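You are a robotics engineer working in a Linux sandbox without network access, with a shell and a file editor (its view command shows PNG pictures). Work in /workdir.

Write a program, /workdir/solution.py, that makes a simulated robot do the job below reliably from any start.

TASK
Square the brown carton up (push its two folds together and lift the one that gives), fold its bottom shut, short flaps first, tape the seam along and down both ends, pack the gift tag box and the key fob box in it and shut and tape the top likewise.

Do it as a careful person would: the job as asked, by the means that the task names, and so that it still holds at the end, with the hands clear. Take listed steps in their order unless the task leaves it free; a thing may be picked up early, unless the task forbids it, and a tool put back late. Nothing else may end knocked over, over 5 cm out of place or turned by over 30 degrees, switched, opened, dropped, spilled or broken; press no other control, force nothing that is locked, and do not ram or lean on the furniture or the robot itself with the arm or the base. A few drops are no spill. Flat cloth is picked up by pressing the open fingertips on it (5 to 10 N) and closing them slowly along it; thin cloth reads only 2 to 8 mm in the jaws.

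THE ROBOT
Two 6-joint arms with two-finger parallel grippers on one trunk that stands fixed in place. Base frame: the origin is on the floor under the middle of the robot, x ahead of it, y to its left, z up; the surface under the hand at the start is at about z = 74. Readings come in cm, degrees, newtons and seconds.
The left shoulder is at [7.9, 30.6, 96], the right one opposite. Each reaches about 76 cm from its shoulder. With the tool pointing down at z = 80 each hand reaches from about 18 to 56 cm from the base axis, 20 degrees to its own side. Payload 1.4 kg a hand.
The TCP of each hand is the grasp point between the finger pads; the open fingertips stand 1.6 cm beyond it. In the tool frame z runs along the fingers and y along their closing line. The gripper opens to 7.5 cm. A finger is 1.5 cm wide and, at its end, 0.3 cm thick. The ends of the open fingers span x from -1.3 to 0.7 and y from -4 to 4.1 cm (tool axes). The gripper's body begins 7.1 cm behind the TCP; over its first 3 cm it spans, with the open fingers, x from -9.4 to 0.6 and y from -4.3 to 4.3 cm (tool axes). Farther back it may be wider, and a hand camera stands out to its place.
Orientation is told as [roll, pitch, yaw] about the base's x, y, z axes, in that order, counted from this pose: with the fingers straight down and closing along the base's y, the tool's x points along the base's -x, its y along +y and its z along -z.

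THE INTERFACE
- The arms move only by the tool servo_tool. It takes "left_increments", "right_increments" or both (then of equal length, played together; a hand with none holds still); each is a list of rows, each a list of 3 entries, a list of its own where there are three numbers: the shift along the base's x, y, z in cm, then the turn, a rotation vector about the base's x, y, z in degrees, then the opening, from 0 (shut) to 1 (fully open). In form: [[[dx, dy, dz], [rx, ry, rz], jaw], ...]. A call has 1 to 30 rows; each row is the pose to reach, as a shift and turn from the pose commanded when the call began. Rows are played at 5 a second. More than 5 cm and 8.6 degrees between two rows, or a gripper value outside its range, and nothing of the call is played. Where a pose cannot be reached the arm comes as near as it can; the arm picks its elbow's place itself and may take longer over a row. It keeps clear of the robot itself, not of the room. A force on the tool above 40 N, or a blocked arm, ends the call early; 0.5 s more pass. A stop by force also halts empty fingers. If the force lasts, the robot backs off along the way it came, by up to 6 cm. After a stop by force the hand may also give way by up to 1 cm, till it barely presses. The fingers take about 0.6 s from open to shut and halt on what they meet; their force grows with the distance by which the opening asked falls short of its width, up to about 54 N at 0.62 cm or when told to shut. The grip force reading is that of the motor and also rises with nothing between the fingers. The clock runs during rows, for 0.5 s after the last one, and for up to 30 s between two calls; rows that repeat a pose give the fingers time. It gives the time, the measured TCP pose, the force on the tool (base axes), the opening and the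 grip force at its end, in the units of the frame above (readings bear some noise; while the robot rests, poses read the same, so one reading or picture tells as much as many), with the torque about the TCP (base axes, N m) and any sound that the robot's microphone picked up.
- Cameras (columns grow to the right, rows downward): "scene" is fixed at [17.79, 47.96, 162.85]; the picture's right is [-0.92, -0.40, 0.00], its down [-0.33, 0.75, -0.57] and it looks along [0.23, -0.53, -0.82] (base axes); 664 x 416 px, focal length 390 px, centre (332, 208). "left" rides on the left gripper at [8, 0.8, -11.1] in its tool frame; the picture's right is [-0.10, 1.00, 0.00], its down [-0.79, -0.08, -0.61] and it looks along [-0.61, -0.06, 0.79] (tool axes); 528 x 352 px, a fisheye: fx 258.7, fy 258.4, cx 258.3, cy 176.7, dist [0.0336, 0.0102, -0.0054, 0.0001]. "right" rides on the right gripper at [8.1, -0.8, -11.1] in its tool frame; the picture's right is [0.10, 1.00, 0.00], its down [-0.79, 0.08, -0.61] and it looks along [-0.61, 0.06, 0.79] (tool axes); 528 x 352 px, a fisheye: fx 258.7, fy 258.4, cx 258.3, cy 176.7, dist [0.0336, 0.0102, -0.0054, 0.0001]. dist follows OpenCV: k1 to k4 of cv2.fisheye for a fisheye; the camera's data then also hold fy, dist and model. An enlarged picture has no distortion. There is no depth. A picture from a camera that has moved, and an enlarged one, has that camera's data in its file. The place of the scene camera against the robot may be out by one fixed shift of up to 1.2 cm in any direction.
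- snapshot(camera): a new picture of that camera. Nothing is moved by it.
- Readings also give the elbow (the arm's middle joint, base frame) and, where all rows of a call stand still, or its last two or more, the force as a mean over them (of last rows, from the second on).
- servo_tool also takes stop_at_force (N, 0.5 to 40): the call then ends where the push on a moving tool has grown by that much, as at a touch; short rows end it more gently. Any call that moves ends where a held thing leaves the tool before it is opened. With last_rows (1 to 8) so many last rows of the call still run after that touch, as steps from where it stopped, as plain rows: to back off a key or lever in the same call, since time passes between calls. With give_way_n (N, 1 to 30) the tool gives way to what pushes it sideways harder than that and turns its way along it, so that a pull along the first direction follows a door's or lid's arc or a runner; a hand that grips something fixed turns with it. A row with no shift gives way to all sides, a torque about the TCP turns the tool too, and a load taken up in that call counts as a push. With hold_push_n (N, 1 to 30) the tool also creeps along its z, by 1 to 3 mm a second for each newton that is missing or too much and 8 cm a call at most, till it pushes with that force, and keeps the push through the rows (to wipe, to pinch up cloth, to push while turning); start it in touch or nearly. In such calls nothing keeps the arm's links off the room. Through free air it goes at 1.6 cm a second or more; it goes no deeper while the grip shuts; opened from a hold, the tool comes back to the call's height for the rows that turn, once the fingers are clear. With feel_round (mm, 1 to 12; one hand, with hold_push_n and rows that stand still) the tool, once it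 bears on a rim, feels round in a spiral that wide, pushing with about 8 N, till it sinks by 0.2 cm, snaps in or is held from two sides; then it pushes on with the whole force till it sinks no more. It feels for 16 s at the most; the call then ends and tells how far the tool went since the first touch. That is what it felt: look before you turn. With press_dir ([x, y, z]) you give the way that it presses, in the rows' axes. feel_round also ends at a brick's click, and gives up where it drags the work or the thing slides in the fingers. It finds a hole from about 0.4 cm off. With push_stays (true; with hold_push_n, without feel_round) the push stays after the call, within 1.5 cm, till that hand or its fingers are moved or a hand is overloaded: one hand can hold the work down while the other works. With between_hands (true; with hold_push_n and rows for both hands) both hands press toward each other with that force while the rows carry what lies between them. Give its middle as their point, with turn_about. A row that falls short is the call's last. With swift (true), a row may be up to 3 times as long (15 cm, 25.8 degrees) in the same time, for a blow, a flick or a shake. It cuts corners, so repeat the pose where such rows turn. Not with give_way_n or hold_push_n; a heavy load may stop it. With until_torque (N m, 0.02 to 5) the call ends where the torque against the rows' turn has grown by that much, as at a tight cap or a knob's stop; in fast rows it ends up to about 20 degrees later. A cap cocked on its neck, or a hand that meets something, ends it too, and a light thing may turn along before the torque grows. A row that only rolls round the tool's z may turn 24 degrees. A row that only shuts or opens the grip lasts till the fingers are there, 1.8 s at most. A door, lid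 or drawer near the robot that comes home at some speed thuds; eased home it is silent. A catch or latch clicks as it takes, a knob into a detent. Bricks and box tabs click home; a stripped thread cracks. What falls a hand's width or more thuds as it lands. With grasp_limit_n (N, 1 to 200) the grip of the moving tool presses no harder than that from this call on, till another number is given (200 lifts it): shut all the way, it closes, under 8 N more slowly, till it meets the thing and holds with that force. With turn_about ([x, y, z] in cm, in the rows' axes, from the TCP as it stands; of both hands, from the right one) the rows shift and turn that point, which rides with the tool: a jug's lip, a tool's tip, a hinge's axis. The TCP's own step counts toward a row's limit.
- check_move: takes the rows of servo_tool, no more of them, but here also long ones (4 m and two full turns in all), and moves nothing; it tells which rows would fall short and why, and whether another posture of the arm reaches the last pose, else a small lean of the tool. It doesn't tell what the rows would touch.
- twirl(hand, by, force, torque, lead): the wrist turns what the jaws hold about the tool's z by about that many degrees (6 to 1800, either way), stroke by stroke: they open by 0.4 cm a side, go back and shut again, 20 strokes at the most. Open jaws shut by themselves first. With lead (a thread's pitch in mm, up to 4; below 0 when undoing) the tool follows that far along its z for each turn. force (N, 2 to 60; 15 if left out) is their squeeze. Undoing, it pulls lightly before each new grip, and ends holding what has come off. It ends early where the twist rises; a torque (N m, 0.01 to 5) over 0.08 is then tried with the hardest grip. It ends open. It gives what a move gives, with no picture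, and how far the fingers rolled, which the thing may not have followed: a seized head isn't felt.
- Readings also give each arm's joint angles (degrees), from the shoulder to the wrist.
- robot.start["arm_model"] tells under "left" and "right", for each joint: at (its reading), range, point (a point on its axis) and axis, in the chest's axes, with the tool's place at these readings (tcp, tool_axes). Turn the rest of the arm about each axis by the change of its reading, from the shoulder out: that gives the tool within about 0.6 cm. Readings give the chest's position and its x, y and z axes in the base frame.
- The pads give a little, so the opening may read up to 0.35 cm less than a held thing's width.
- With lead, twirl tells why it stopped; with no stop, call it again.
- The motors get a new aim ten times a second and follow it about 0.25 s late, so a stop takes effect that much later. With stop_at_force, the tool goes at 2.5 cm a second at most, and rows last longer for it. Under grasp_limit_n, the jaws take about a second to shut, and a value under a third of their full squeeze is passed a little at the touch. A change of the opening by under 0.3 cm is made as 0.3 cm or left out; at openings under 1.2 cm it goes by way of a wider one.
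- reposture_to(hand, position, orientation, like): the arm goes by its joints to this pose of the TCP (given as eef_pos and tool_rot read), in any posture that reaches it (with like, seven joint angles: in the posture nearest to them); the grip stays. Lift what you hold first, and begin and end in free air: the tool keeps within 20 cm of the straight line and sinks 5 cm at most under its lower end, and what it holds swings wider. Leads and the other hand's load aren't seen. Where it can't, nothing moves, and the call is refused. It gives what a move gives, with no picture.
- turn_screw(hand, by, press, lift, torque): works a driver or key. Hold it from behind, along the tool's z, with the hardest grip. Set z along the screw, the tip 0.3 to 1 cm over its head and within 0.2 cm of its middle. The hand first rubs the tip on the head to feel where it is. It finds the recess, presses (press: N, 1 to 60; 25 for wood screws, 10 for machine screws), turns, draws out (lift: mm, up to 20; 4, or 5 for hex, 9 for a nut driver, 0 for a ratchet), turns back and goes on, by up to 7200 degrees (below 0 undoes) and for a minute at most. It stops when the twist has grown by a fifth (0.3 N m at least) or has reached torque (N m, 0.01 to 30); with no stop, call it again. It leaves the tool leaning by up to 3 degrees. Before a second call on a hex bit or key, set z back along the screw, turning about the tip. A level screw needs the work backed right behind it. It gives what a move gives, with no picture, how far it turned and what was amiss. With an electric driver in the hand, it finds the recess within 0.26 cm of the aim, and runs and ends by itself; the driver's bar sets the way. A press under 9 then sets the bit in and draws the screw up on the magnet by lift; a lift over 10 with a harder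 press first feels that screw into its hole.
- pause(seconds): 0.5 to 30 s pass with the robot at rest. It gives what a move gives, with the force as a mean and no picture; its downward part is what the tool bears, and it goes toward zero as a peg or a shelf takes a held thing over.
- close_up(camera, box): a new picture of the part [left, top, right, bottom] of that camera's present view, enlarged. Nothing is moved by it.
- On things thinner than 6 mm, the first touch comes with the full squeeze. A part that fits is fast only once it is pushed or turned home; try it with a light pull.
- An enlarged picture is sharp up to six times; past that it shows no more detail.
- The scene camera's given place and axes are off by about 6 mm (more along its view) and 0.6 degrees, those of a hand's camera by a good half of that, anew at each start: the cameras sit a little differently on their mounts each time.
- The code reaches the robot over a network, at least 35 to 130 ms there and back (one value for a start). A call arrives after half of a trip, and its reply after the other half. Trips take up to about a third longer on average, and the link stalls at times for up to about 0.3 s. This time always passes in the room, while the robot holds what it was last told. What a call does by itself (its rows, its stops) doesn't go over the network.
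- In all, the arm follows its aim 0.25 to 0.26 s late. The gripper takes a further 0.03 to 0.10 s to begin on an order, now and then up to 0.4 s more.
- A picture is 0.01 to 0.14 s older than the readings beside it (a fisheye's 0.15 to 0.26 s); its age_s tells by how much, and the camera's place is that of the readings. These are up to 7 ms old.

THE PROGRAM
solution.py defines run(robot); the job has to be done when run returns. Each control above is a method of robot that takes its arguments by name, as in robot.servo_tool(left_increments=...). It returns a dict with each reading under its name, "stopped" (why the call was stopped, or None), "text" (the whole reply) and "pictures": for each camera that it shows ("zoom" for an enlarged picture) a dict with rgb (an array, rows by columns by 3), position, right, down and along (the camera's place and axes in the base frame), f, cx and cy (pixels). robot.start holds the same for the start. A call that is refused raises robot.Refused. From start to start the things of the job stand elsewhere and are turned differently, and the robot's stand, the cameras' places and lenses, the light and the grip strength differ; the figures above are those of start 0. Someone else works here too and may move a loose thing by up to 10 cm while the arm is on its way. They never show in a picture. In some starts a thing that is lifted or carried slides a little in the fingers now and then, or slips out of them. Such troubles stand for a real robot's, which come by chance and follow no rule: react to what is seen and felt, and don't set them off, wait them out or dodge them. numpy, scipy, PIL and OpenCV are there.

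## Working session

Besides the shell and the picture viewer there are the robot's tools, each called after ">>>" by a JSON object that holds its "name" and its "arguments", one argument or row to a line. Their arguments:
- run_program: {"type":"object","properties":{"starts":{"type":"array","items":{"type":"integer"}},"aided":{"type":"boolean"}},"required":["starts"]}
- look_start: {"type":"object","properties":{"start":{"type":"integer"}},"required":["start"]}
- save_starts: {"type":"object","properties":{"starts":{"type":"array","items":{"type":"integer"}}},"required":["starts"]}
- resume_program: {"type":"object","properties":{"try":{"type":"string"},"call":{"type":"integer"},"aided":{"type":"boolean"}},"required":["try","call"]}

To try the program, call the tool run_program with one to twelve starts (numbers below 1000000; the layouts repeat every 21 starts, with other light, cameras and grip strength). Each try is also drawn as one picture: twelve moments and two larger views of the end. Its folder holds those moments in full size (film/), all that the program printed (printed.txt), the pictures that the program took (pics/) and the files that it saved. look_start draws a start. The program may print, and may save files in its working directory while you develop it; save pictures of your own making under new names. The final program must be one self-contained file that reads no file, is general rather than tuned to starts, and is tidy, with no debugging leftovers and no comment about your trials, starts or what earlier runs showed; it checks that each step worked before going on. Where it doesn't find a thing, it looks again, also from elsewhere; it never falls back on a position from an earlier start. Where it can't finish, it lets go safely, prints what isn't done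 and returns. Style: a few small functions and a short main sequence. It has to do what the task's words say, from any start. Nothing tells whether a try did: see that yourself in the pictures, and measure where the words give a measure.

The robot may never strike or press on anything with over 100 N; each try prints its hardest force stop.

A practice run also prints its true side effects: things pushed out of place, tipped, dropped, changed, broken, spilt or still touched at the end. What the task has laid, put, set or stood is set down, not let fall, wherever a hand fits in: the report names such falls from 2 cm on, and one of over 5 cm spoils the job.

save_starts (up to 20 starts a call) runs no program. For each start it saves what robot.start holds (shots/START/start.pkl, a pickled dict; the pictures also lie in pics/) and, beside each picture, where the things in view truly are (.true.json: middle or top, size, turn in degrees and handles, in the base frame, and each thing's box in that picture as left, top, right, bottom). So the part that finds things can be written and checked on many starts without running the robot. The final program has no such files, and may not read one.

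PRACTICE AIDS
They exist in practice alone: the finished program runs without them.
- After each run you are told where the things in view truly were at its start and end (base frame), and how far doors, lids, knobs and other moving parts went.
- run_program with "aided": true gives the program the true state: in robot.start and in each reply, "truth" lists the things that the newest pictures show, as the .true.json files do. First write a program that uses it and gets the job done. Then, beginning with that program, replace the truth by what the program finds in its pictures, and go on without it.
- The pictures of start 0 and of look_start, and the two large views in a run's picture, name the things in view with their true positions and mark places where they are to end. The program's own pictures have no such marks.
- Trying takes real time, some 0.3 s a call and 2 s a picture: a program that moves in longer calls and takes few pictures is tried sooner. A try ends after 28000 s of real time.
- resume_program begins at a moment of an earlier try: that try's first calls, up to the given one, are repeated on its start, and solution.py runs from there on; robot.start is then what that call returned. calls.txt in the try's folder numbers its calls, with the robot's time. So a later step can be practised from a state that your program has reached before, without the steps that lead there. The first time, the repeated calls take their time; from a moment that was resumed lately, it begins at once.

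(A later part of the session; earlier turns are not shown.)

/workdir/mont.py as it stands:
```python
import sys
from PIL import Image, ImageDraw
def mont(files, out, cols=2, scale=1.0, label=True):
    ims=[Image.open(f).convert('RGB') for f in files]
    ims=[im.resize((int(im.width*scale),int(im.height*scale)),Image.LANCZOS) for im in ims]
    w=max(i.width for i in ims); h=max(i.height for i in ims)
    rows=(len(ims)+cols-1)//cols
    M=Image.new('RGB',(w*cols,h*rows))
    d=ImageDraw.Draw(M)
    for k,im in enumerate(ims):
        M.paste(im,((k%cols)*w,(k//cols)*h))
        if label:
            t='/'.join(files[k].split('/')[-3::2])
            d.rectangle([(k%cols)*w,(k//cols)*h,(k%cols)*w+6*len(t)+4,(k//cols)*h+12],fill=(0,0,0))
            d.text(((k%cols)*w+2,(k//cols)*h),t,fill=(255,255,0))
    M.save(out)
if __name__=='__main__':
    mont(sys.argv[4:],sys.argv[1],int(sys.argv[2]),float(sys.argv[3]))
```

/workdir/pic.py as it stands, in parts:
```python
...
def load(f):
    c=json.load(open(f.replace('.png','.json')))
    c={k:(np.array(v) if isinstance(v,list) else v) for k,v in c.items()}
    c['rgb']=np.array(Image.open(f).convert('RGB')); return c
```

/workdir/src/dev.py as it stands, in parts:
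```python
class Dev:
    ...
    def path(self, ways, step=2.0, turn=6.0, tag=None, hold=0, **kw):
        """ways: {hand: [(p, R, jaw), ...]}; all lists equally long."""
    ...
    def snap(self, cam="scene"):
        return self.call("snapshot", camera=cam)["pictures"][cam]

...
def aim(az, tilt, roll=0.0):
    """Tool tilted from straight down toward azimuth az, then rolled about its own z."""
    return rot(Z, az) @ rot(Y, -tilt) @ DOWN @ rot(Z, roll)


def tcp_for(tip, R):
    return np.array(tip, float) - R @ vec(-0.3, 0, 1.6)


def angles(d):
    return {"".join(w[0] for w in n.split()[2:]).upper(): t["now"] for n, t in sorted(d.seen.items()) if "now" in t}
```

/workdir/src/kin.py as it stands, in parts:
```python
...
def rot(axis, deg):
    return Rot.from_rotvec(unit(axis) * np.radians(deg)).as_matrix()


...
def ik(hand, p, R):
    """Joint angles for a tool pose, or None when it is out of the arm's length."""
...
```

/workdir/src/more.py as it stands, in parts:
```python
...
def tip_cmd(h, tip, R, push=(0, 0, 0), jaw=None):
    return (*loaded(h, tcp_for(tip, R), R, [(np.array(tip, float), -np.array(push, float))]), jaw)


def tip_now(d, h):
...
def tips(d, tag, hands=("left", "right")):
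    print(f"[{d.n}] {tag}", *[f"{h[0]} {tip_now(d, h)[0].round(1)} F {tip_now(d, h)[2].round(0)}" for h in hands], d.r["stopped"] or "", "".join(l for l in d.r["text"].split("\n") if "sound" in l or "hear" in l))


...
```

```bash
cd /workdir && cat src/dev.py && cat src/more.py && cat exp/e8.py && cat mk.sh last.sh
```

```text
class Dev:
    def __init__(self, robot):
        self.robot = robot
        self.n = 0
        self.take(robot.start)
        self.cmd = {h: (self.p[h].copy(), self.R[h].copy()) for h in ("left", "right")}
        self.jaw = {h: (1.0 if self.r[h + "_finger_gap"] > 7.3 else 0.0) for h in ("left", "right")}
        self.mem = {}
        self.log = {}
        if "STATE" in globals():
            self.n = STATE["n"]
            self.cmd = {h: (np.array(v[0]), np.array(v[1])) for h, v in STATE["cmd"].items()}
            self.jaw = STATE["jaw"]
            self.mem = STATE["mem"]
            self.truth = {**STATE["truth"], **getattr(self, "truth", {})}

    def save(self):
        import json
        self.log[self.n] = json.loads(json.dumps({"n": self.n, "cmd": self.cmd, "jaw": self.jaw, "mem": self.mem, "truth": getattr(self, "truth", {}),
              "p": self.p, "R": self.R}, default=lambda a: a.tolist()))
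        json.dump(self.log, open("state.json", "w"))

    def take(self, r):
        if "left_eef_pos" in r:
            self.r = r
            self.p = {h: np.array(r[h + "_eef_pos"], float) for h in ("left", "right")}
            self.R = {h: from_rpy(r[h + "_tool_rot"]) for h in ("left", "right")}
        if r.get("truth"):
            self.seen = {t["name"]: t for t in r["truth"]}
            self.truth = {**getattr(self, "truth", {}), **self.seen}
        return r

    def call(self, name, **kw):
        self.n += 1
        r = self.take(getattr(self.robot, name)(**kw))
        self.save()
        return r

    def show(self, tag, hands=("left", "right")):
        for h in hands:
            r = self.r
            print(f"[{self.n}] {tag} {h[0]} p", self.p[h], "rpy", to_rpy(self.R[h]), "err", self.p[h] - self.cmd[h][0], rotvec(self.R[h] @ self.cmd[h][1].T).round(1),
                  "F", r[h + "_force"], "T", r[h + "_ft_torque"], "gap", r[h + "_finger_gap"], r[h + "_grip_force"], r["stopped"] or "")

    def path(self, ways, step=2.0, turn=6.0, tag=None, hold=0, **kw):
        """ways: {hand: [(p, R, jaw), ...]}; all lists equally long."""
        hands = list(ways)
        rows = {h: [] for h in hands}
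        cur = {h: (*self.cmd[h], self.jaw[h]) for h in hands}
        for k in range(len(ways[hands[0]])):
            nxt = {}
            for h in hands:
                w = list(ways[h][k]) + [None] * 2
                nxt[h] = tuple(cur[h][i] if w[i] is None else w[i] for i in range(3))
            n = max(max(np.linalg.norm(nxt[h][0] - cur[h][0]) / step, np.linalg.norm(rotvec(nxt[h][1] @ cur[h][1].T)) / turn) for h in hands)
            n = max(1, int(np.ceil(n - 1e-6)))
            for h in hands:
                w = rotvec(nxt[h][1] @ cur[h][1].T)
                for i in range(1, n + 1):
                    rows[h].append((cur[h][0] + (nxt[h][0] - cur[h][0]) * i / n, from_rotvec(w * i / n) @ cur[h][1], nxt[h][2]))
            cur = nxt
        for h in hands:
            rows[h] += [rows[h][-1]] * hold
        r = None
        while rows[hands[0]]:
            args = {}
            m = 0
            while m < min(30, len(rows[hands[0]])) and all(np.linalg.norm(rotvec(rows[h][m][1] @ self.cmd[h][1].T)) < 170 for h in hands):
                m += 1
            for h in hands:
                p0, R0 = self.cmd[h]
                part, rows[h] = rows[h][:m], rows[h][m:]
                args[h + "_increments"] = [[(p - p0).tolist(), rotvec(R @ R0.T).tolist(), float(j)] for p, R, j in part]
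                self.cmd[h], self.jaw[h] = (part[-1][0].copy(), part[-1][1].copy()), part[-1][2]
            r = self.call("servo_tool", **args, **kw)
            if r["stopped"]:
                for h in hands:
                    self.cmd[h] = (self.p[h].copy(), self.R[h].copy())
                self.save()
                break
        if tag:
            self.show(tag, hands)
        return r

    def go(self, h, p=None, R=None, jaw=None, **kw):
        return self.path({h: [(None if p is None else np.array(p, float), R, jaw)]}, **kw)

    def rel(self, h, d, w=None, jaw=None, **kw):
        return self.go(h, self.cmd[h][0] + np.array(d, float), None if w is None else from_rotvec(w) @ self.cmd[h][1], jaw, **kw)

    def snap(self, cam="scene"):
        return self.call("snapshot", camera=cam)["pictures"][cam]

    def zoom(self, cam, box):
        return self.call("close_up", camera=cam, box=[int(b) for b in box])["pictures"]["zoom"]

    def zoom_at(self, pts, cam, name="scene", pad=5):
        px = project(cam, np.array(pts, float))
        lo, hi = px.min(0) - pad, px.max(0) + pad
        H, W = cam["rgb"].shape[:2]
        return self.zoom(name, [max(0, lo[0]), max(0, lo[1]), min(W, hi[0]), min(H, hi[1])])

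    def tell(self, *keys):
        for n, t in self.seen.items():
            if not keys or any(k in n for k in keys):
                print("     ", n.replace("brown carton", "C"), {k: v for k, v in t.items() if k in ("centre", "top", "yaw", "tilt", "now", "pivot", "axis", "handles", "foot_top_z") or k not in ("name", "size", "moves", "shut_open", "box")})


def cube(c, r):
    r = np.ones(3) * r
    return [np.array(c) + r * vec(a, b, d) for a in (-1, 1) for b in (-1, 1) for d in (-1, 1)]


def aim(az, tilt, roll=0.0):
    """Tool tilted from straight down toward azimuth az, then rolled about its own z."""
    return rot(Z, az) @ rot(Y, -tilt) @ DOWN @ rot(Z, roll)


def tcp_for(tip, R):
    return np.array(tip, float) - R @ vec(-0.3, 0, 1.6)


def angles(d):
    return {"".join(w[0] for w in n.split()[2:]).upper(): t["now"] for n, t in sorted(d.seen.items()) if "now" in t}


CAL = {6: {"right": [0.07, -0.53, 0.57, -1.58, 0.18, 1.87], "left": [-0.1, 0.6, 0.2, 1.0, -2.2, -0.9]},
       13: {"right": [-0.7, 0.2, -0.14, 0.4, -1.25, 0.8], "left": [1.4, 1.3, -0.46, 1.7, 2.35, 1.3]}}
SID = 6


def to_read(h, p, R):
    q = ik(h, np.array(p, float), R)
    assert q is not None, ("unreachable", h, p, to_rpy(R))
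    assert margin(h, np.array(p, float), R) > 0, ("limit", h, p, q)
    return fk(h, q - CAL[SID][h])[:2]


def to_true(h, p, R):
    return fk(h, ik(h, np.array(p, float), R) + CAL[SID][h])[:2]


def tgo(d, h, p, R, jaw=None, **kw):
    return d.go(h, *to_read(h, p, R), jaw, **kw)


def tpath(d, ways, **kw):
    return d.path({h: [(*to_read(h, w[0], w[1]), w[2] if len(w) > 2 else None) for w in ws] for h, ws in ways.items()}, **kw)


def touch(d, h, direction=-Z, depth=3.0, step=0.4, lag=0.45):
    for k in range(int(depth / step)):
        d.rel(h, np.array(direction) * step, step=0.2)
        e = (d.cmd[h][0] - d.p[h]) @ direction
        if e > lag:
            break
    return d.p[h].copy()


def look_pose(target, az, elev, dist, h="left"):
    """Tool pose whose camera looks at target from that direction."""
    along = rot(Z, az) @ rot(Y, elev) @ X
    R = aim(az, 90 - elev - 37.6)
    return np.array(target, float) - along * dist - R @ vec(8, 0, -11.1), R


ROLLER = vec(23.55, -3.35, 0)


def gun_axes(u, alpha):
    a = np.radians(alpha)
    xg, yg = -np.cos(a) * u - np.sin(a) * Z, -np.sin(a) * u + np.cos(a) * Z
    return np.column_stack([xg, yg, np.cross(xg, yg)])


def gun_tool(roller, G, grasp):
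    gp, gR = grasp
    return np.array(roller, float) + G @ (np.array(gp) - ROLLER), G @ np.array(gR)


def qerr(d, h):
    return ik(h, *d.cmd[h]) - ik(h, d.p[h], d.R[h])


def jac(h, q, point):
    p, R, P = fk(h, q)
    a = rot(Z, q[0]) @ Y
    a5 = -(rot(Z, q[0]) @ rot(Y, q[1] + q[2] - 90 + q[3]) @ Z)
    axes = [Z, a, a, a, a5, R[:, 2]]
    org = [base_of(h), P[0], P[1], P[2], P[3], P[3]]
    return np.array([np.cross(x, point - o) for x, o in zip(axes, org)]) / 100, np.array(axes)


K = vec(80, 80, 80, 10, 10, 10)
GUN_COM, GUN_W = vec(11, 1.2, 0), 4.3


def loaded(h, p, R, loads):
    """Command pose such that the hand sits at true p, R under the loads [(point, force)]."""
    q = ik(h, np.array(p, float), R)
    assert q is not None, ("unreachable", h, p, to_rpy(R))
    tau = sum(jac(h, q, pt)[0] @ np.array(f, float) for pt, f in loads)
    qc = q - CAL[SID][h] - np.degrees(tau / K)
    assert np.all(qc > LIMITS[:, 0]) and np.all(qc < LIMITS[:, 1]), ("limit", qc)
    return fk(h, qc)[:2]


def gun_cmd(d, roller, G, push=(0, 0, 0)):
    p, R = gun_tool(roller, G, d.mem["grasp"])
    roller = np.array(roller, float)
    return loaded("right", p, R, [(roller + G @ (GUN_COM - ROLLER), -Z * GUN_W), (roller, -np.array(push, float))])


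def gun_now(d):
    gp, gR = map(np.array, d.mem["grasp"])
    p, R = to_true("right", d.p["right"], d.R["right"])
    G = R @ gR.T
    roller = p + G @ (ROLLER - gp)
    q = ik("right", p, R)
    tau = -np.radians(qerr(d, "right")) * K - jac("right", q, roller + G @ (GUN_COM - ROLLER))[0] @ (-Z * GUN_W)
    W = 1 / vec(.5, .6, .5, .08, .08, .06)
    F = np.linalg.lstsq(jac("right", q, roller)[0] * W[:, None], tau * W, rcond=None)[0]
    return roller, G, F


def gun_show(d, tag):
    roller, G, F = gun_now(d)
    print(f"[{d.n}] {tag} roller", roller.round(1), "alpha", round(np.degrees(np.arctan2(-G[2, 0], G[2, 1])), 1), "axis", G[:, 2].round(2), "Fext", F.round(1), d.r["right_finger_gap"], d.r["stopped"] or "",
          [l for l in d.r["text"].split("\n") if "sound" in l or "hear" in l] or "")


TIP = vec(-0.3, 0, 1.6)


def tip_cmd(h, tip, R, push=(0, 0, 0), jaw=None):
    return (*loaded(h, tcp_for(tip, R), R, [(np.array(tip, float), -np.array(push, float))]), jaw)


def tip_now(d, h):
    p, R = to_true(h, d.p[h], d.R[h])
    tip = p + R @ TIP
    q = ik(h, p, R)
    W = 1 / vec(.5, .6, .5, .08, .08, .06)
    F = np.linalg.lstsq(jac(h, q, tip)[0] * W[:, None], -np.radians(qerr(d, h)) * K * W, rcond=None)[0]
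    return tip, R, F


def tips(d, tag, hands=("left", "right")):
    print(f"[{d.n}] {tag}", *[f"{h[0]} {tip_now(d, h)[0].round(1)} F {tip_now(d, h)[2].round(0)}" for h in hands], d.r["stopped"] or "", "".join(l for l in d.r["text"].split("\n") if "sound" in l or "hear" in l))


def scene_of(d):
    sc = {k: np.array(v) for k, v in d.mem["sc"].items()}; sc["rgb"] = np.zeros((416, 664, 3))
    return sc


def body(d):
    t = d.truth["brown carton"]
    return {k: t[k] for k in ("centre", "yaw", "tilt")}

def run(robot):
    d = Dev(robot)
    sc = robot.start["pictures"]["scene"]
    d.mem["sc"] = {k: v for k, v in sc.items() if k != "rgb"}
    C = d.truth["brown carton"]
    c = np.array(C["centre"]); u = rot(Z, C["yaw"]) @ X   # to the right
    R = aim(0, 15)
    m = c + u * 7.5; m[2] = 75.5
    d.path({"right": [tip_cmd("right", m + Z * 12, R, jaw=1), tip_cmd("right", m + Z * 1.5, R)]})
    d.path({"right": [tip_cmd("right", m, R), tip_cmd("right", m, R, [0, 0, -8])]}, step=0.5); tips(d, "press", ["right"])
    m2 = vec(40, -10, 75.5)
    d.path({"right": [tip_cmd("right", m2, R, [0, 0, -8])]}, step=1); tips(d, "dragged", ["right"])
    d.path({"right": [tip_cmd("right", m2, R), tip_cmd("right", m2 + Z * 6, R)]}, step=1)
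    d.snap(); print(body(d), d.seen.keys())
    t = d.seen["brown carton inside"]; u = rot(Z, t["yaw"]) @ X
    c = np.array(t["top"]) + np.cross(Z, u) * 4.45; c[2] = 74.3
    d.mem["c"], d.mem["u"] = c, u
    RL, RR = aim(-50, 35), aim(40, 35)
    L = c - u * 11.0; H = c + u * 11.0
    d.path({"left": [tip_cmd("left", L - u * 1.5 + Z * 12, RL, jaw=0), tip_cmd("left", L - u * 1.5 + Z * 1.5, RL)],
            "right": [tip_cmd("right", H + u * 17 + Z * 6, RR, jaw=0), tip_cmd("right", H + u * 17 + Z * 1.5, RR)]})
    d.path({"left": [tip_cmd("left", L - u * 1.5, RL), tip_cmd("left", L - u * 1.5, RL, [0, 0, -4])],
            "right": [tip_cmd("right", H + u * 17, RR), tip_cmd("right", H + u * 17, RR, [0, 0, -4])]}, step=0.5); tips(d, "table")
    zr = tip_now(d, "right")[0][2] + 0.3
    H[2] = zr
    d.path({"right": [tip_cmd("right", H + u * 17 + Z * .3, RR), tip_cmd("right", H + u * 17, RR)]}, step=0.5); tips(d, "off")
    for s in (16, 15, 14.3):
        d.path({"right": [tip_cmd("right", H + u * s, RR)]}, step=0.5); tips(d, f"in {s}")
    d.path({"right": [tip_cmd("right", H + u * 14.3, RR, -u * 6)]}, step=0.5); tips(d, f"push")
    d.snap("right"); d.snap("left"); d.snap(); print(angles(d)); d.tell("inside")
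    p0 = tip_now(d, "right")[0]
    for t in (4, 8, 15, 30, 45, 60, 75, 90):
        a = np.radians(t)
        p = p0 + u * (15 * np.cos(a) - 15) + Z * 15 * np.sin(a)
        d.path({"right": [tip_cmd("right", p, RR, unit(L - p) * 4)]}, step=1); tips(d, f"arc {t}")
        print(angles(d))
        if t in (15, 45, 90):
            d.zoom_at(cube(c + u * 7 + Z * 6, [14, 20, 8]), sc)
    d.snap("right"); d.snap("left")
#!/bin/bash
# mk.sh exp.py [run call]
cd /workdir
cat src/kin.py src/dev.py > solution.py
[ -f src/more.py ] && cat src/more.py >> solution.py
if [ -n "$2" ]; then python3 - "$2" "$3" >> solution.py <<'PY'
import sys,json,glob
f=glob.glob(f'/workdir/runs/{int(sys.argv[1]):03d}_*/**/state.json',recursive=True)[0]
print('STATE =',repr(json.load(open(f))[sys.argv[2]]))
PY
fi
cat "$1" >> solution.py
#!/bin/bash
# last.sh N cols scale : montage of last N pics of the newest run
cd /workdir; r=$(ls -d runs/* | tail -1); python3 mont.py tmp/m.png ${2:-3} ${3:-1} $(ls $r/pics/*.png | tail -$1)
```

```bash
cd /workdir && cat runs/014_start6/printed.txt && ls runs/014_start6 runs/014_start6/pics start0 start0/pics pics && cat shots/6/pics/*scene*.true.json | head -150
```

```text
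[2] press r [ 50.9 -18.7  75.4] F [0. 0. 7.]  
[3] dragged r [ 41.7 -10.6  75.4] F [ 3. -1.  5.]  
{'centre': [43.4, -4.6, 74.2], 'yaw': -93.0, 'tilt': 0} dict_keys(['brown carton', 'gift tag box', 'brown carton inside', 'key fob box', 'brown carton front bottom flap', 'brown carton back wall', 'brown carton left bottom flap', 'brown carton left wall', 'brown carton back bottom flap', 'brown carton front top flap', 'brown carton left top flap', 'brown carton back top flap', 'blue tape gun'])
[7] table l [43.9  8.1 74.2] F [-1.  0.  5.] r [ 41.8 -32.5  74.3] F [-1. -0.  4.]  
[8] off l [43.9  8.1 74.2] F [-1.  1.  5.] r [ 41.9 -32.5  74.7] F [-0. -0.  1.]  
[9] in 16 l [43.9  8.1 74.2] F [-1.  1.  5.] r [ 41.8 -31.5  74.5] F [-0.  0. -0.]  
[10] in 15 l [43.9  8.1 74.2] F [-1.  1.  5.] r [ 41.9 -30.6  74.5] F [ 0.  0. -1.]  
[11] in 14.3 l [43.9  8.1 74.2] F [-1.  1.  5.] r [ 42.  -30.1  74.4] F [ 0.  0. -1.]  
[12] push l [43.9  8.1 74.2] F [-1.  1.  5.] r [ 41.6 -29.1  74.6] F [-1. -5.  1.]  
{'BBF': 0.0, 'BTF': 0.0, 'BW': 178.0, 'FBF': 0.1, 'FTF': 0.1, 'LBF': 0.0, 'LTF': -0.2, 'LW': 2.0, 'RBF': -0.0, 'RTF': -0.0, 'RW': 2.0}
      C inside {'top': [39.0, -3.0, 81.8], 'yaw': -94.0}
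[16] arc 4 l [43.9  8.1 74.2] F [-1.  0.  5.] r [ 41.4 -29.1  75.5] F [-0. -4.  0.]  
{'BBF': 0.0, 'BTF': 0.0, 'BW': 178.0, 'FBF': 0.1, 'FTF': 0.1, 'LBF': 0.0, 'LTF': -0.2, 'LW': 2.0, 'RBF': -0.0, 'RTF': -0.0, 'RW': 2.0}
[17] arc 8 l [43.9  8.1 74.2] F [-1.  1.  5.] r [ 41.2 -29.   76.4] F [ 0. -4. -1.]  
{'BBF': 0.0, 'BTF': 0.0, 'BW': 178.0, 'FBF': 0.1, 'FTF': 0.1, 'LBF': 0.0, 'LTF': -0.2, 'LW': 2.0, 'RBF': -0.0, 'RTF': -0.0, 'RW': 2.0}
[18] arc 15 l [43.9  8.2 74.2] F [-1.  0.  5.] r [ 41.3 -28.8  78.1] F [-0. -4. -1.]  
{'BBF': 0.0, 'BTF': 0.0, 'BW': 178.0, 'FBF': 0.1, 'FTF': 0.1, 'LBF': 0.0, 'LTF': -0.2, 'LW': 2.0, 'RBF': -0.0, 'RTF': -0.0, 'RW': 2.0}
[20] arc 30 l [43.9  8.2 74.2] F [-1.  1.  5.] r [ 41.5 -28.1  81.7] F [-0. -6.  0.]  
{'BBF': 0.0, 'BTF': 0.0, 'BW': 178.0, 'FBF': 0.1, 'FTF': 0.1, 'LBF': 0.0, 'LTF': -0.2, 'LW': 2.0, 'RBF': -0.0, 'RTF': -0.0, 'RW': 2.0}
[21] arc 45 l [44.2  8.8 74.2] F [-0.  2.  5.] r [ 42.1 -26.6  84.8] F [ 0. -7.  0.]  
{'BBF': 0.0, 'BTF': 0.0, 'BW': 177.9, 'FBF': 0.1, 'FTF': 0.1, 'LBF': 0.0, 'LTF': -0.2, 'LW': 2.1, 'RBF': -0.0, 'RTF': -0.0, 'RW': 2.1}
[23] arc 60 l [44.4  9.2 74.2] F [-0.  3.  6.] r [ 42.9 -25.2  87.4] F [  0. -10.   2.]  
{'BBF': 0.0, 'BTF': 0.0, 'BW': 177.8, 'FBF': 0.1, 'FTF': 0.1, 'LBF': 0.0, 'LTF': -0.2, 'LW': 2.3, 'RBF': -0.0, 'RTF': -0.0, 'RW': 2.3}
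[24] arc 75 l [45.  10.8 74.2] F [-0.  6.  7.] r [ 43.4 -22.7  89.3] F [ -0. -12.   5.]  
{'BBF': 0.0, 'BTF': 0.0, 'BW': 177.7, 'FBF': 0.1, 'FTF': 0.1, 'LBF': 0.0, 'LTF': -0.2, 'LW': 2.4, 'RBF': -0.0, 'RTF': -0.0, 'RW': 2.4}
[25] arc 90 l [45.3 11.7 74.2] F [-0.  7.  8.] r [ 44.5 -21.1  90.5] F [ -0. -16.   7.]  
{'BBF': 0.0, 'BTF': 0.0, 'BW': 177.6, 'FBF': 0.1, 'FTF': 0.1, 'LBF': 0.0, 'LTF': -0.2, 'LW': 2.4, 'RBF': -0.0, 'RTF': -0.0, 'RW': 2.4}
pics:

runs/014_start6:
calls.txt
film
film.png
pics
printed.txt
solution.py
state.json

runs/014_start6/pics:
000_left.json
000_left.png
000_right.json
000_right.png
000_scene.json
000_scene.png
007_scene.json
007_scene.png
017_right.json
017_right.png
018_left.json
018_left.png
019_scene.json
019_scene.png
023_zoom.json
023_zoom.png
027_zoom.json
027_zoom.png
031_zoom.json
031_zoom.png
032_right.json
032_right.png
033_left.json
033_left.png

start0:
pics

start0/pics:
000_left.json
000_left.png
000_right.json
000_right.png
000_scene.json
000_scene.png
{"time_s": 0.0, "things": [{"name": "brown carton", "centre": [51.2, -11.2, 74.2], "size": [22.0, 10.1, 0.4], "yaw": -90.0, "tilt": 0, "foot_top_z": [74.0, 74.3]}, {"name": "gift tag box", "centre": [60.7, 9.0, 77.7], "size": [5.2, 12.5, 7.5], "yaw": -160.0, "tilt": 0, "foot_top_z": [74.0, 81.5], "box": [217, 149, 279, 183]}, {"name": "brown carton inside", "top": [46.7, -11.2, 81.8], "size": [20.8, 13.8], "yaw": -90.0}, {"name": "key fob box", "centre": [51.6, 20.3, 77.0], "size": [5.0, 11.0, 6.0], "yaw": -180.0, "tilt": 0, "foot_top_z": [74.0, 80.0], "box": [155, 163, 216, 208]}, {"name": "brown carton back bottom flap", "centre": [42.3, -26.2, 75.1], "handles": [[39.3, -29.8, 75.1]], "moves": "turns", "axis": [0.0, -1.0, 0.0], "pivot": [46.1, -26.2, 75.1], "now": 0.0, "shut_open":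 [90.0, 0.0], "box": [313, 269, 419, 339]}, {"name": "blue tape gun", "centre": [52.2, -50.2, 76.9], "size": [30.7, 12.5, 5.8], "yaw": 0.0, "tilt": 0, "foot_top_z": [74.0, 79.8], "handles": [[42.8, -51.9, 76.9]], "box": [462, 241, 541, 377]}, {"name": "brown carton back wall", "centre": [51.2, -26.2, 75.1], "moves": "turns", "axis": [-1.0, 0.0, 0.0], "pivot": [51.2, -37.2, 74.9], "now": 178.0, "shut_open": [90.0, 0.0], "box": [325, 225, 436, 306]}]}
```

View /workdir/start0/pics/000_scene.png

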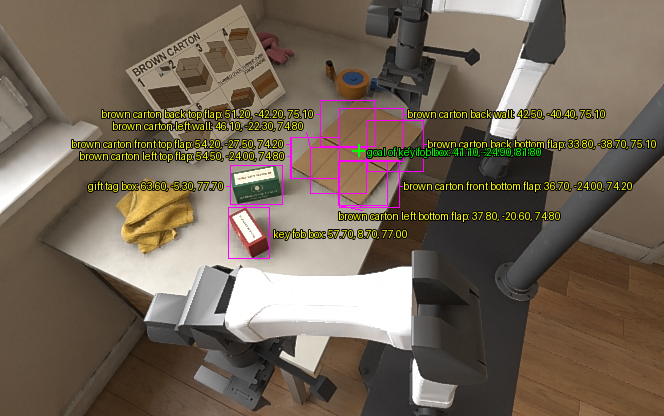

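```bash
cd /workdir && ls tmp runs/002_start1/pics runs/003_start1/pics runs/004_start1/pics | head -120; ./last.sh 5 3 1
```

```text
runs/002_start1/pics:
000_left.json
000_left.png
000_right.json
000_right.png
000_scene.json
000_scene.png

runs/003_start1/pics:
000_left.json
000_left.png
000_right.json
000_right.png
000_scene.json
000_scene.png
001_zoom.json
001_zoom.png
002_zoom.json
002_zoom.png
003_zoom.json
003_zoom.png
004_zoom.json
004_zoom.png
005_zoom.json
005_zoom.png
006_zoom.json
006_zoom.png
007_zoom.json
007_zoom.png

runs/004_start1/pics:
000_left.json
000_left.png
000_right.json
000_right.png
000_scene.json
000_scene.png
002_right.json
002_right.png
003_zoom.json
003_zoom.png
006_right.json
006_right.png
007_zoom.json
007_zoom.png
008_zoom.json
008_zoom.png
009_zoom.json
009_zoom.png
011_right.json
011_right.png
012_zoom.json
012_zoom.png
013_zoom.json
013_zoom.png
016_right.json
016_right.png
017_zoom.json
017_zoom.png
018_zoom.json
018_zoom.png

tmp:
cal.pkl
cal2.pkl
m.png
m2.png
s00.png
s01.png
s02.png
s03.png
s04.png
s05.png
s06.png
s07.png
s08.png
s09.png
s10.png
s11.png
s12.png
s13.png
s14.png
s15.png
s16.png
s17.png
s18.png
s19.png
```

View /workdir/tmp/m.png

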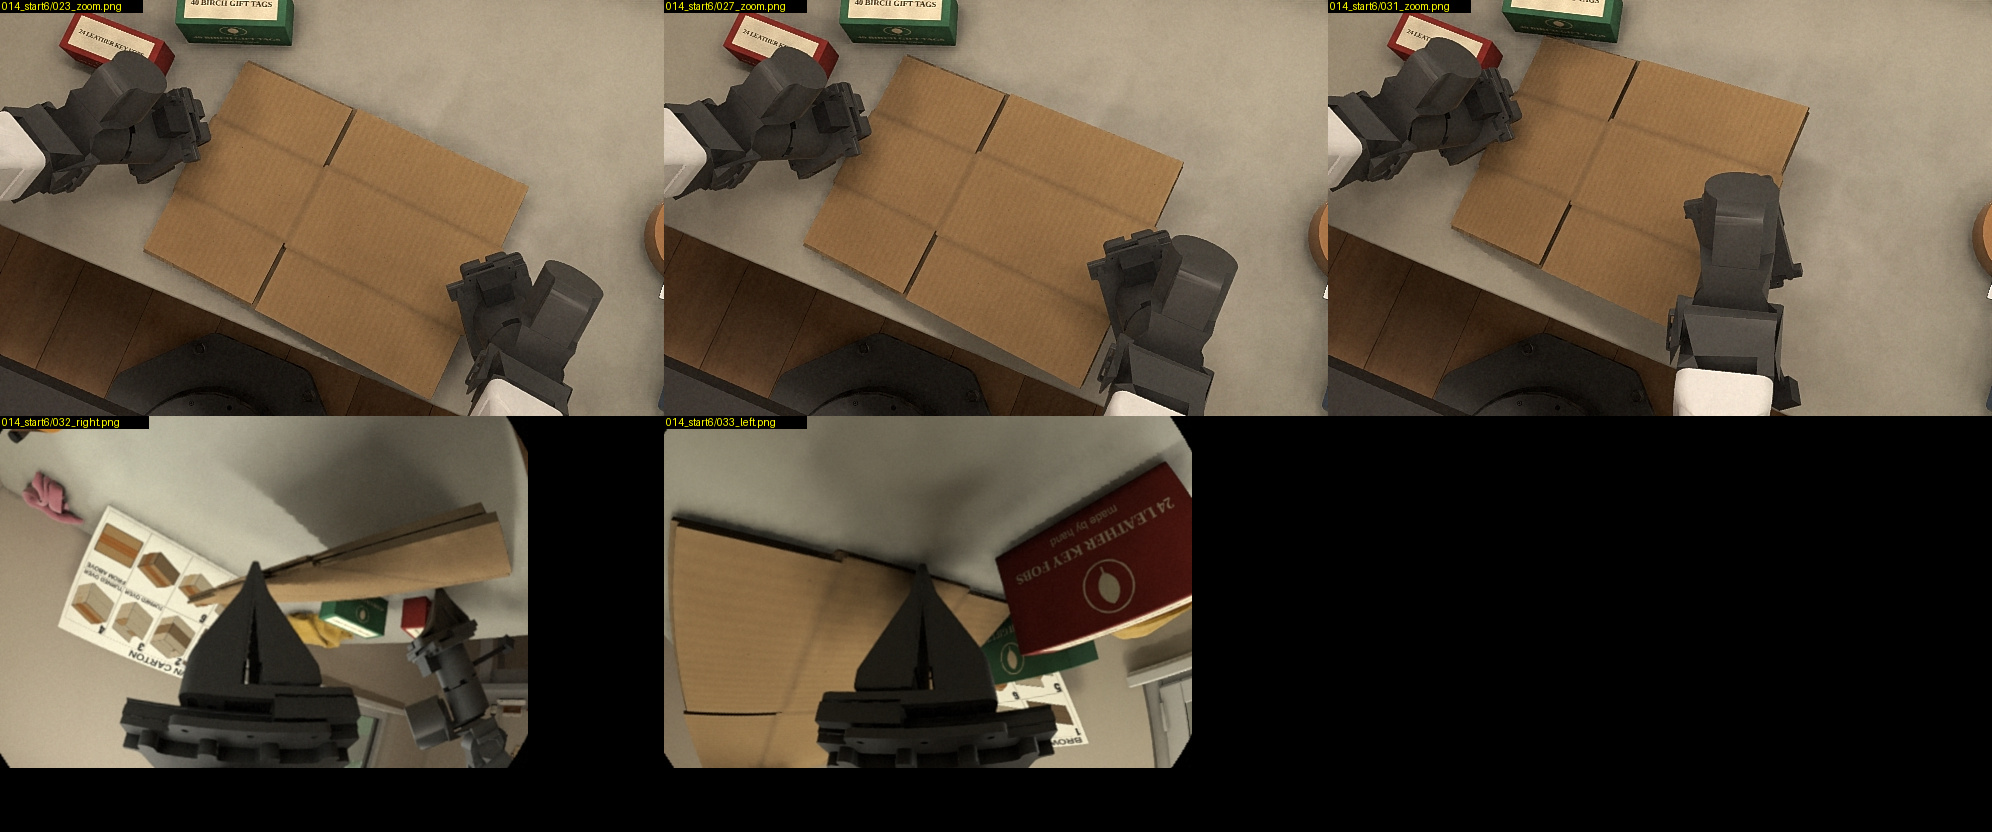

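```bash
cd /workdir && python3 - <<'E'
import json,glob,numpy as np
from collections import defaultdict
exec(open('src/kin.py').read())
acc=defaultdict(list)
for s in range(20):
    th={}
    for f in glob.glob(f'shots/{s}/pics/*.true.json'):
        for t in json.load(open(f))['things']: th[t['name']]=t
    if 'brown carton' not in th: continue
    C=th['brown carton']; R=rot(Z,C['yaw']); c=np.array(C['centre']); c[2]=74
    for n,t in th.items():
        if 'pivot' in t:
            acc[n].append(np.r_[R.T@(np.array(t['pivot'])-c), R.T@(np.array(t['centre'])-c), R.T@np.array(t['axis']), t['now']])
for n,v in sorted(acc.items()):
    v=np.array(v); print(n,len(v),'pivot',v.mean(0)[:3],'centre',v.mean(0)[3:6],'axis',v.mean(0)[6:9],'now',v[:,9].min(),v[:,9].max())
E
cat runs/014_start6/calls.txt | cut -c1-200 | head -20
```

```text
brown carton back bottom flap 19 pivot [14.98 -5.1   1.1 ] centre [14.97 -8.9   1.1 ] axis [ 1. -0.  0.] now 0.0 0.0
brown carton back top flap 16 pivot [14.99  5.02  1.1 ] centre [15.01  8.85  1.1 ] axis [-1.  0.  0.] now 0.0 0.0
brown carton back wall 19 pivot [25.99 -0.06  0.9 ] centre [14.98 -0.02  1.1 ] axis [-0. -1.  0.] now 178.0 178.0
brown carton front bottom flap 13 pivot [-0.02 -5.04  0.2 ] centre [-0.02 -8.87  0.2 ] axis [-1.  0.  0.] now 0.0 0.0
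brown carton front top flap 11 pivot [0.01 5.08 0.2 ] centre [0.02 8.91 0.2 ] axis [ 1. -0.  0.] now 0.0 0.0
brown carton left bottom flap 11 pivot [-3.52 -4.66  0.8 ] centre [-3.54 -8.48  0.8 ] axis [ 1.   -0.    0.03] now 0.0 0.0
brown carton left top flap 11 pivot [-3.49  4.69  0.8 ] centre [-3.49  8.51  0.8 ] axis [-1.    0.   -0.03] now 0.0 0.0
brown carton left wall 11 pivot [4.   0.01 0.9 ] centre [-3.51  0.03  0.8 ] axis [-0. -1.  0.] now 2.0 2.0
brown carton right bottom flap 8 pivot [18.48 -4.7   0.4 ] centre [18.49 -8.51  0.4 ] axis [-1.    0.   -0.03] now -0.0 -0.0
brown carton right top flap 1 pivot [18.49  4.81  0.4 ] centre [18.52  8.62  0.4 ] axis [0.99 0.   0.03] now -0.0 -0.0
brown carton right wall 2 pivot [11.03 -0.02  0.3 ] centre [18.56 -0.    0.4 ] axis [-0. -1.  0.] now 2.0 2.0
1 5.8 s servo_tool
2 8.8 s servo_tool
3 12.2 s servo_tool
4 14.8 s servo_tool
5 14.9 s snapshot
6 20.9 s servo_tool
7 23.3 s servo_tool
8 25.1 s servo_tool
9 26.1 s servo_tool
10 27.1 s servo_tool
11 28.1 s servo_tool
12 30.0 s servo_tool
13 30.1 s snapshot
14 30.2 s snapshot
15 30.3 s snapshot
16 31.1 s servo_tool
17 32.1 s servo_tool
18 33.2 s servo_tool
19 33.3 s close_up
20 34.7 s servo_tool
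```

```bash
cd /workdir && cat > exp/e9.py <<'E'

def run(robot):
    d = Dev(robot)
    d.snap()
    t = d.truth["brown carton inside"]; u = rot(Z, t["yaw"]) @ X
    c = np.array(t["top"]) + np.cross(Z, u) * 4.45; c[2] = 74.3
    d.mem["c"], d.mem["u"] = c, u
    best = {}
    for h, az, p in (("left", -90, c - u * 12), ("right", 85, c + u * 27)):
        for roll in (-90, 90):
            R = aim(az, 52, roll)
            print(h, roll, ik(h, tcp_for(p, R), R), R[:, 0])
    RL, RR = aim(-90, 52, -90), aim(85, 52, 90)
    if RL[0, 0] > 0: RL, RR = aim(-90, 52, 90), aim(85, 52, -90)
    d.mem["RL"], d.mem["RR"] = RL, RR
    L = c - u * 11.0; H = c + u * 11.0
    d.path({"left": [tip_cmd("left", L - u * 1.5 + Z * 14, RL, jaw=0), tip_cmd("left", L - u * 1.5 + Z * 1.5, RL)],
            "right": [tip_cmd("right", H + u * 17 + Z * 12, RR, jaw=0), tip_cmd("right", H + u * 17 + Z * 1.5, RR)]})
    d.path({"left": [tip_cmd("left", L - u * 1.5, RL), tip_cmd("left", L - u * 1.5, RL, [0, 0, -4])],
            "right": [tip_cmd("right", H + u * 17, RR), tip_cmd("right", H + u * 17, RR, [0, 0, -4])]}, step=0.5); tips(d, "table")
    zl, zr = tip_now(d, "left")[0][2], tip_now(d, "right")[0][2]
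    L[2], H[2] = zl + 0.15, zr + 0.6
    d.mem["L"], d.mem["H"] = L, H
    d.path({"left": [tip_cmd("left", L - u * 1.5 + Z * .3, RL), tip_cmd("left", L - u * 1.5, RL)], "right": [tip_cmd("right", H + u * 17 + Z * .3, RR), tip_cmd("right", H + u * 17, RR)]}, step=0.5); tips(d, "off")
    d.path({"left": [tip_cmd("left", L - u * 0.3, RL)], "right": [tip_cmd("right", H + u * 15.3, RR)]}, step=0.5); tips(d, f"in")
    d.snap("right"); d.snap("left")
    for F in (4, 8, 12, 16, 20, 25, 30):
        d.path({"left": [tip_cmd("left", L - u * 0.3, RL, u * F)], "right": [tip_cmd("right", H + u * 15.3, RR, -u * F)]}, step=0.5); tips(d, f"push {F}")
        print(angles(d).get("LW"), d.r["left_force"], d.r["right_force"])
        if d.r["stopped"]: break
    d.snap("right"); d.snap("left"); d.snap()
E
./mk.sh exp/e9.py 14 4
```

```text
(no output)
```

>>> {"name": "resume_program", "arguments": {
  "try": "runs/014_start6",
  "call": 4,
  "aided": true
}}

```text
start 6: the program ran to its end; ended at 37 s after 17 calls; force stops 0; side effects: none; picture: runs/015_start6/film.png
truly, at the start (base frame, cm): brown carton middle [51.2, -11.2, 74.2], turned -90.0 degrees; gift tag box middle [60.7, 9.0, 77.7], turned -160.0 degrees; brown carton inside top [46.7, -11.2, 81.8], turned -90.0 degrees; key fob box middle [51.6, 20.3, 77.0], turned -180.0 degrees; brown carton back bottom flap middle [42.3, -26.2, 75.1], turned to 0.0 degrees (shut 90.0, open 0.0); blue tape gun middle [52.2, -50.2, 76.9], turned 0.0 degrees; brown carton back wall middle [51.2, -26.2, 75.1], turned to 178.0 degrees (shut 90.0, open 0.0)
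truly, at the end (base frame, cm): brown carton middle [43.5, -4.0, 74.2], turned -94.0 degrees; gift tag box middle [60.7, 9.1, 77.7], turned -160.0 degrees; brown carton inside top [39.0, -3.7, 81.8], turned -94.0 degrees; key fob box middle [52.3, 19.7, 77.0], turned -179.0 degrees; brown carton right wall middle [42.3, -22.5, 74.4], turned to 2.0 degrees (shut 90.0, open 0.0); brown carton back wall middle [42.5, -18.9, 75.1], turned to 178.0 degrees (shut 90.0, open 0.0); brown carton right bottom flap middle [33.8, -21.9, 74.4], turned to -0.0 degrees (shut 90.0, open 0.0); brown carton left wall middle [43.7, -0.5, 74.8], turned to 2.0 degrees (shut 90.0, open 0.0); brown carton back bottom flap middle [33.6, -18.3, 75.1], turned to 0.0 degrees (shut 90.0, open 0.0); brown carton left bottom flap middle [35.2, 0.1, 74.8], turned to 0.0 degrees (shut 90.0, open 0.0); brown carton front bottom flap middle [34.6, -3.4, 74.2], turned to 0.1 degrees (shut 90.0, open 0.0); brown carton back top flap middle [51.4, -19.5, 75.1], turned to 0.0 degrees (shut 90.0, open 0.0); brown carton left top flap middle [52.2, -1.0, 74.8], turned to -0.2 degrees (shut 90.0, open 0.0); brown carton front top flap middle [52.4, -4.6, 74.2], turned to 0.1 degrees (shut 90.0, open 0.0); blue tape gun middle [52.2, -50.2, 76.9], turned 0.0 degrees
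truly, parts that move: brown carton back bottom flap turns from 90 (shut) to 0 (open) degrees: 0 at the start, 0 to 0 on the way, 0 at the end; brown carton back wall turns from 90 (shut) to 0 (open) degrees: 178 at the start, 178 to 178 on the way, 178 at the end; brown carton front bottom flap turns from 90 (shut) to 0 (open) degrees: 0 at the start, 0 to 0.1 on the way, 0.1 at the end; brown carton left wall turns from 90 (shut) to 0 (open) degrees: 2 at the start, 2 to 2 on the way, 2 at the end; brown carton back top flap turns from 90 (shut) to 0 (open) degrees: 0 at the start, 0 to 0 on the way, 0 at the end; brown carton front top flap turns from 90 (shut) to 0 (open) degrees: 0 at the start, 0 to 0.1 on the way, 0.1 at the end; brown carton left bottom flap turns from 90 (shut) to 0 (open) degrees: 0 at the start, 0 to 0 on the way, 0 at the end; brown carton left top flap turns from 90 (shut) to 0 (open) degrees: 0 at the start, -0.2 to 0 on the way, -0.2 at the end
left -90 [-11.01  55.39  94.83  16.05  50.67 -17.53] [-1. -0. -0.]
left 90 [-13.58  44.8  120.26  -1.79  49.99 158.57] [ 1.  0. -0.]
right -90 [-26.79  51.14 106.43  47.84 -47.03 147.  ] [ 1.   -0.09 -0.  ]
right 90 [-22.64  61.71  81.68  57.8  -48.67 -27.31] [-1.    0.09 -0.  ]
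[7] table l [45.2  7.5 77.3] F [-1.  5.  9.] r [ 41.8 -32.6  74.4] F [-0. -0.  4.]  
[8] off l [44.1  7.8 77.7] F [-0. -0.  1.] r [ 41.8 -32.5  74.9] F [-0.  0. -0.]  
[9] in l [44.2  6.9 77.6] F [-0.  1.  1.] r [ 41.9 -30.9  74.8] F [-0. -0. -0.]  
[12] push 4 l [43.6  5.5 78.1] F [ 0. -0. -1.] r [ 41.7 -29.5  75.7] F [-0. -1.  0.]  
2.0 [1.5, 0.0, -0.8] [2.6, -3.3, -2.5]
[13] push 8 l [43.   4.5 78.8] F [-0.  0. -0.] r [ 41.7 -28.2  76.4] F [ 0. -1.  0.]  
2.0 [-0.1, 2.3, -0.1] [-0.3, 0.2, -0.1]
[14] push 12 l [42.6  3.4 79.6] F [-0.  0. -0.] r [ 41.5 -27.   77. ] F [ 0. -1.  0.]  
2.0 [1.6, -0.6, -0.5] [-4.3, 3.5, 2.5]
[15] push 16 l [42.2  2.3 80.4] F [0. 1. 0.] r [ 41.2 -25.7  77.7] F [ 0. -0. -0.]  
2.0 [0.3, 0.7, -0.4] [-4.4, 1.9, 2.6]
[16] push 20 l [41.6  1.4 81.1] F [-0.  2.  0.] r [ 41.1 -24.5  78.6] F [-0. -0.  0.]  
2.0 [-1.4, -0.2, -1.0] [-1.3, -0.1, 0.1]
[17] push 25 l [40.8  0.2 82.2] F [-0.  2.  0.] r [ 40.8 -23.1  79.5] F [-0.  0. -0.]  
2.0 [-1.7, 0.6, 1.6] [1.7, -0.3, -0.2]
[18] push 30 l [40.1 -1.1 83.2] F [-0.  1. -0.] r [ 40.7 -21.8  80.5] F [-0. -1.  0.]  
2.0 [3.6, -0.6, -2.0] [-3.3, 1.4, 1.6]
```

```bash
cd /workdir && python3 - <<'E'
import json,glob,numpy as np
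exec(open('src/kin.py').read())
for s in range(20):
    th={}
    for f in glob.glob(f'shots/{s}/pics/*.true.json'):
        for t in json.load(open(f))['things']: th[t['name']]=t
    sc=json.load(open(f'shots/{s}/pics/000_scene.json'))
    C=th.get('brown carton')
    g=lambda n:(th[n]['centre'][:2],th[n]['yaw']) if n in th else None
    print(s,g('brown carton'),'gift',g('gift tag box'),'fob',g('key fob box'),'gun',g('blue tape gun'),'cam',np.round(sc['position']))
E
./last.sh 3 3 1
```

```text
0 ([45.4, -25.7], -101.0) gift ([63.6, -5.3], -51.0) fob ([57.7, 8.7], 59.0) gun None cam [ 18.  48. 163.]
1 ([44.4, -16.6], -104.0) gift ([51.8, 1.7], 69.0) fob ([52.6, 12.9], -109.0) gun ([47.1, -56.3], 0.0) cam [ 21.  56. 161.]
2 ([52.4, -11.4], -90.0) gift ([65.0, 11.3], -63.0) fob ([49.6, 19.3], -171.0) gun None cam [ 33. -52. 166.]
3 ([48.5, -6.5], -76.0) gift ([51.5, 14.9], 88.0) fob ([45.7, 25.8], -95.0) gun ([54.3, -45.0], 16.0) cam [ 34.  69. 159.]
4 ([46.0, -15.9], -81.0) gift ([52.9, 2.1], -98.0) fob ([57.4, 15.0], 171.0) gun None cam [ 37.  74. 196.]
5 None gift ([51.6, -2.6], 21.0) fob ([54.5, 11.8], -142.0) gun None cam [ 43. -72. 165.]
6 ([51.2, -11.2], -90.0) gift ([60.7, 9.0], -160.0) fob ([51.6, 20.3], -180.0) gun ([52.2, -50.2], 0.0) cam [ 32. -22. 186.]
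7 ([53.6, -9.2], -95.0) gift ([53.3, 11.4], -111.0) fob ([44.0, 24.4], 152.0) gun ([49.0, -44.9], -18.0) cam [ 23.  -4. 184.]
8 ([55.9, -33.8], -107.0) gift ([62.0, -7.2], -52.0) fob ([50.9, 6.1], 172.0) gun None cam [ 43.  54. 165.]
9 ([49.3, -11.2], -78.0) gift ([54.9, 7.3], 107.0) fob ([53.9, 21.0], 62.0) gun None cam [ 18.  56. 160.]
10 ([45.4, -6.0], -45.0) gift ([55.5, 14.9], -72.0) fob ([39.4, 26.7], 91.0) gun None cam [ 33. -58. 154.]
11 ([45.8, -21.6], -86.0) gift ([51.4, -4.2], -108.0) fob ([52.7, 10.5], 145.0) gun None cam [ 24.  54. 161.]
12 ([47.9, -15.3], -79.0) gift ([63.3, -0.5], 82.0) fob ([51.3, 10.9], -20.0) gun None cam [ 35.  55. 164.]
13 ([45.3, -11.9], -90.0) gift ([62.5, 8.4], -69.0) fob ([48.1, 21.5], -135.0) gun ([59.5, -46.9], -22.0) cam [  5.  95. 227.]
14 ([53.4, -17.6], -114.0) gift ([58.2, 3.5], -94.0) fob ([60.5, 15.1], 65.0) gun ([56.0, -55.1], 25.0) cam [ 30.  92. 185.]
15 ([46.3, -16.1], -107.0) gift ([55.7, 4.8], -92.0) fob ([57.9, 16.3], -48.0) gun ([55.5, -56.7], 8.0) cam [ 28.  51. 170.]
16 ([39.5, -4.8], -89.0) gift ([51.8, 11.9], -81.0) fob ([34.3, 26.5], -155.0) gun ([43.1, -43.8], 17.0) cam [-13.  64. 192.]
17 ([47.9, -5.7], -85.0) gift ([53.7, 12.8], -113.0) fob ([55.2, 25.8], -150.0) gun None cam [ 35. -54. 156.]
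18 ([47.7, -9.4], -93.0) gift ([58.6, 9.8], 88.0) fob ([41.9, 20.6], -88.0) gun None cam [ 28.  55. 167.]
19 ([46.3, -16.8], -88.0) gift ([57.0, 0.8], -85.0) fob ([49.4, 13.2], 4.0) gun None cam [ 25.  48. 168.]
```

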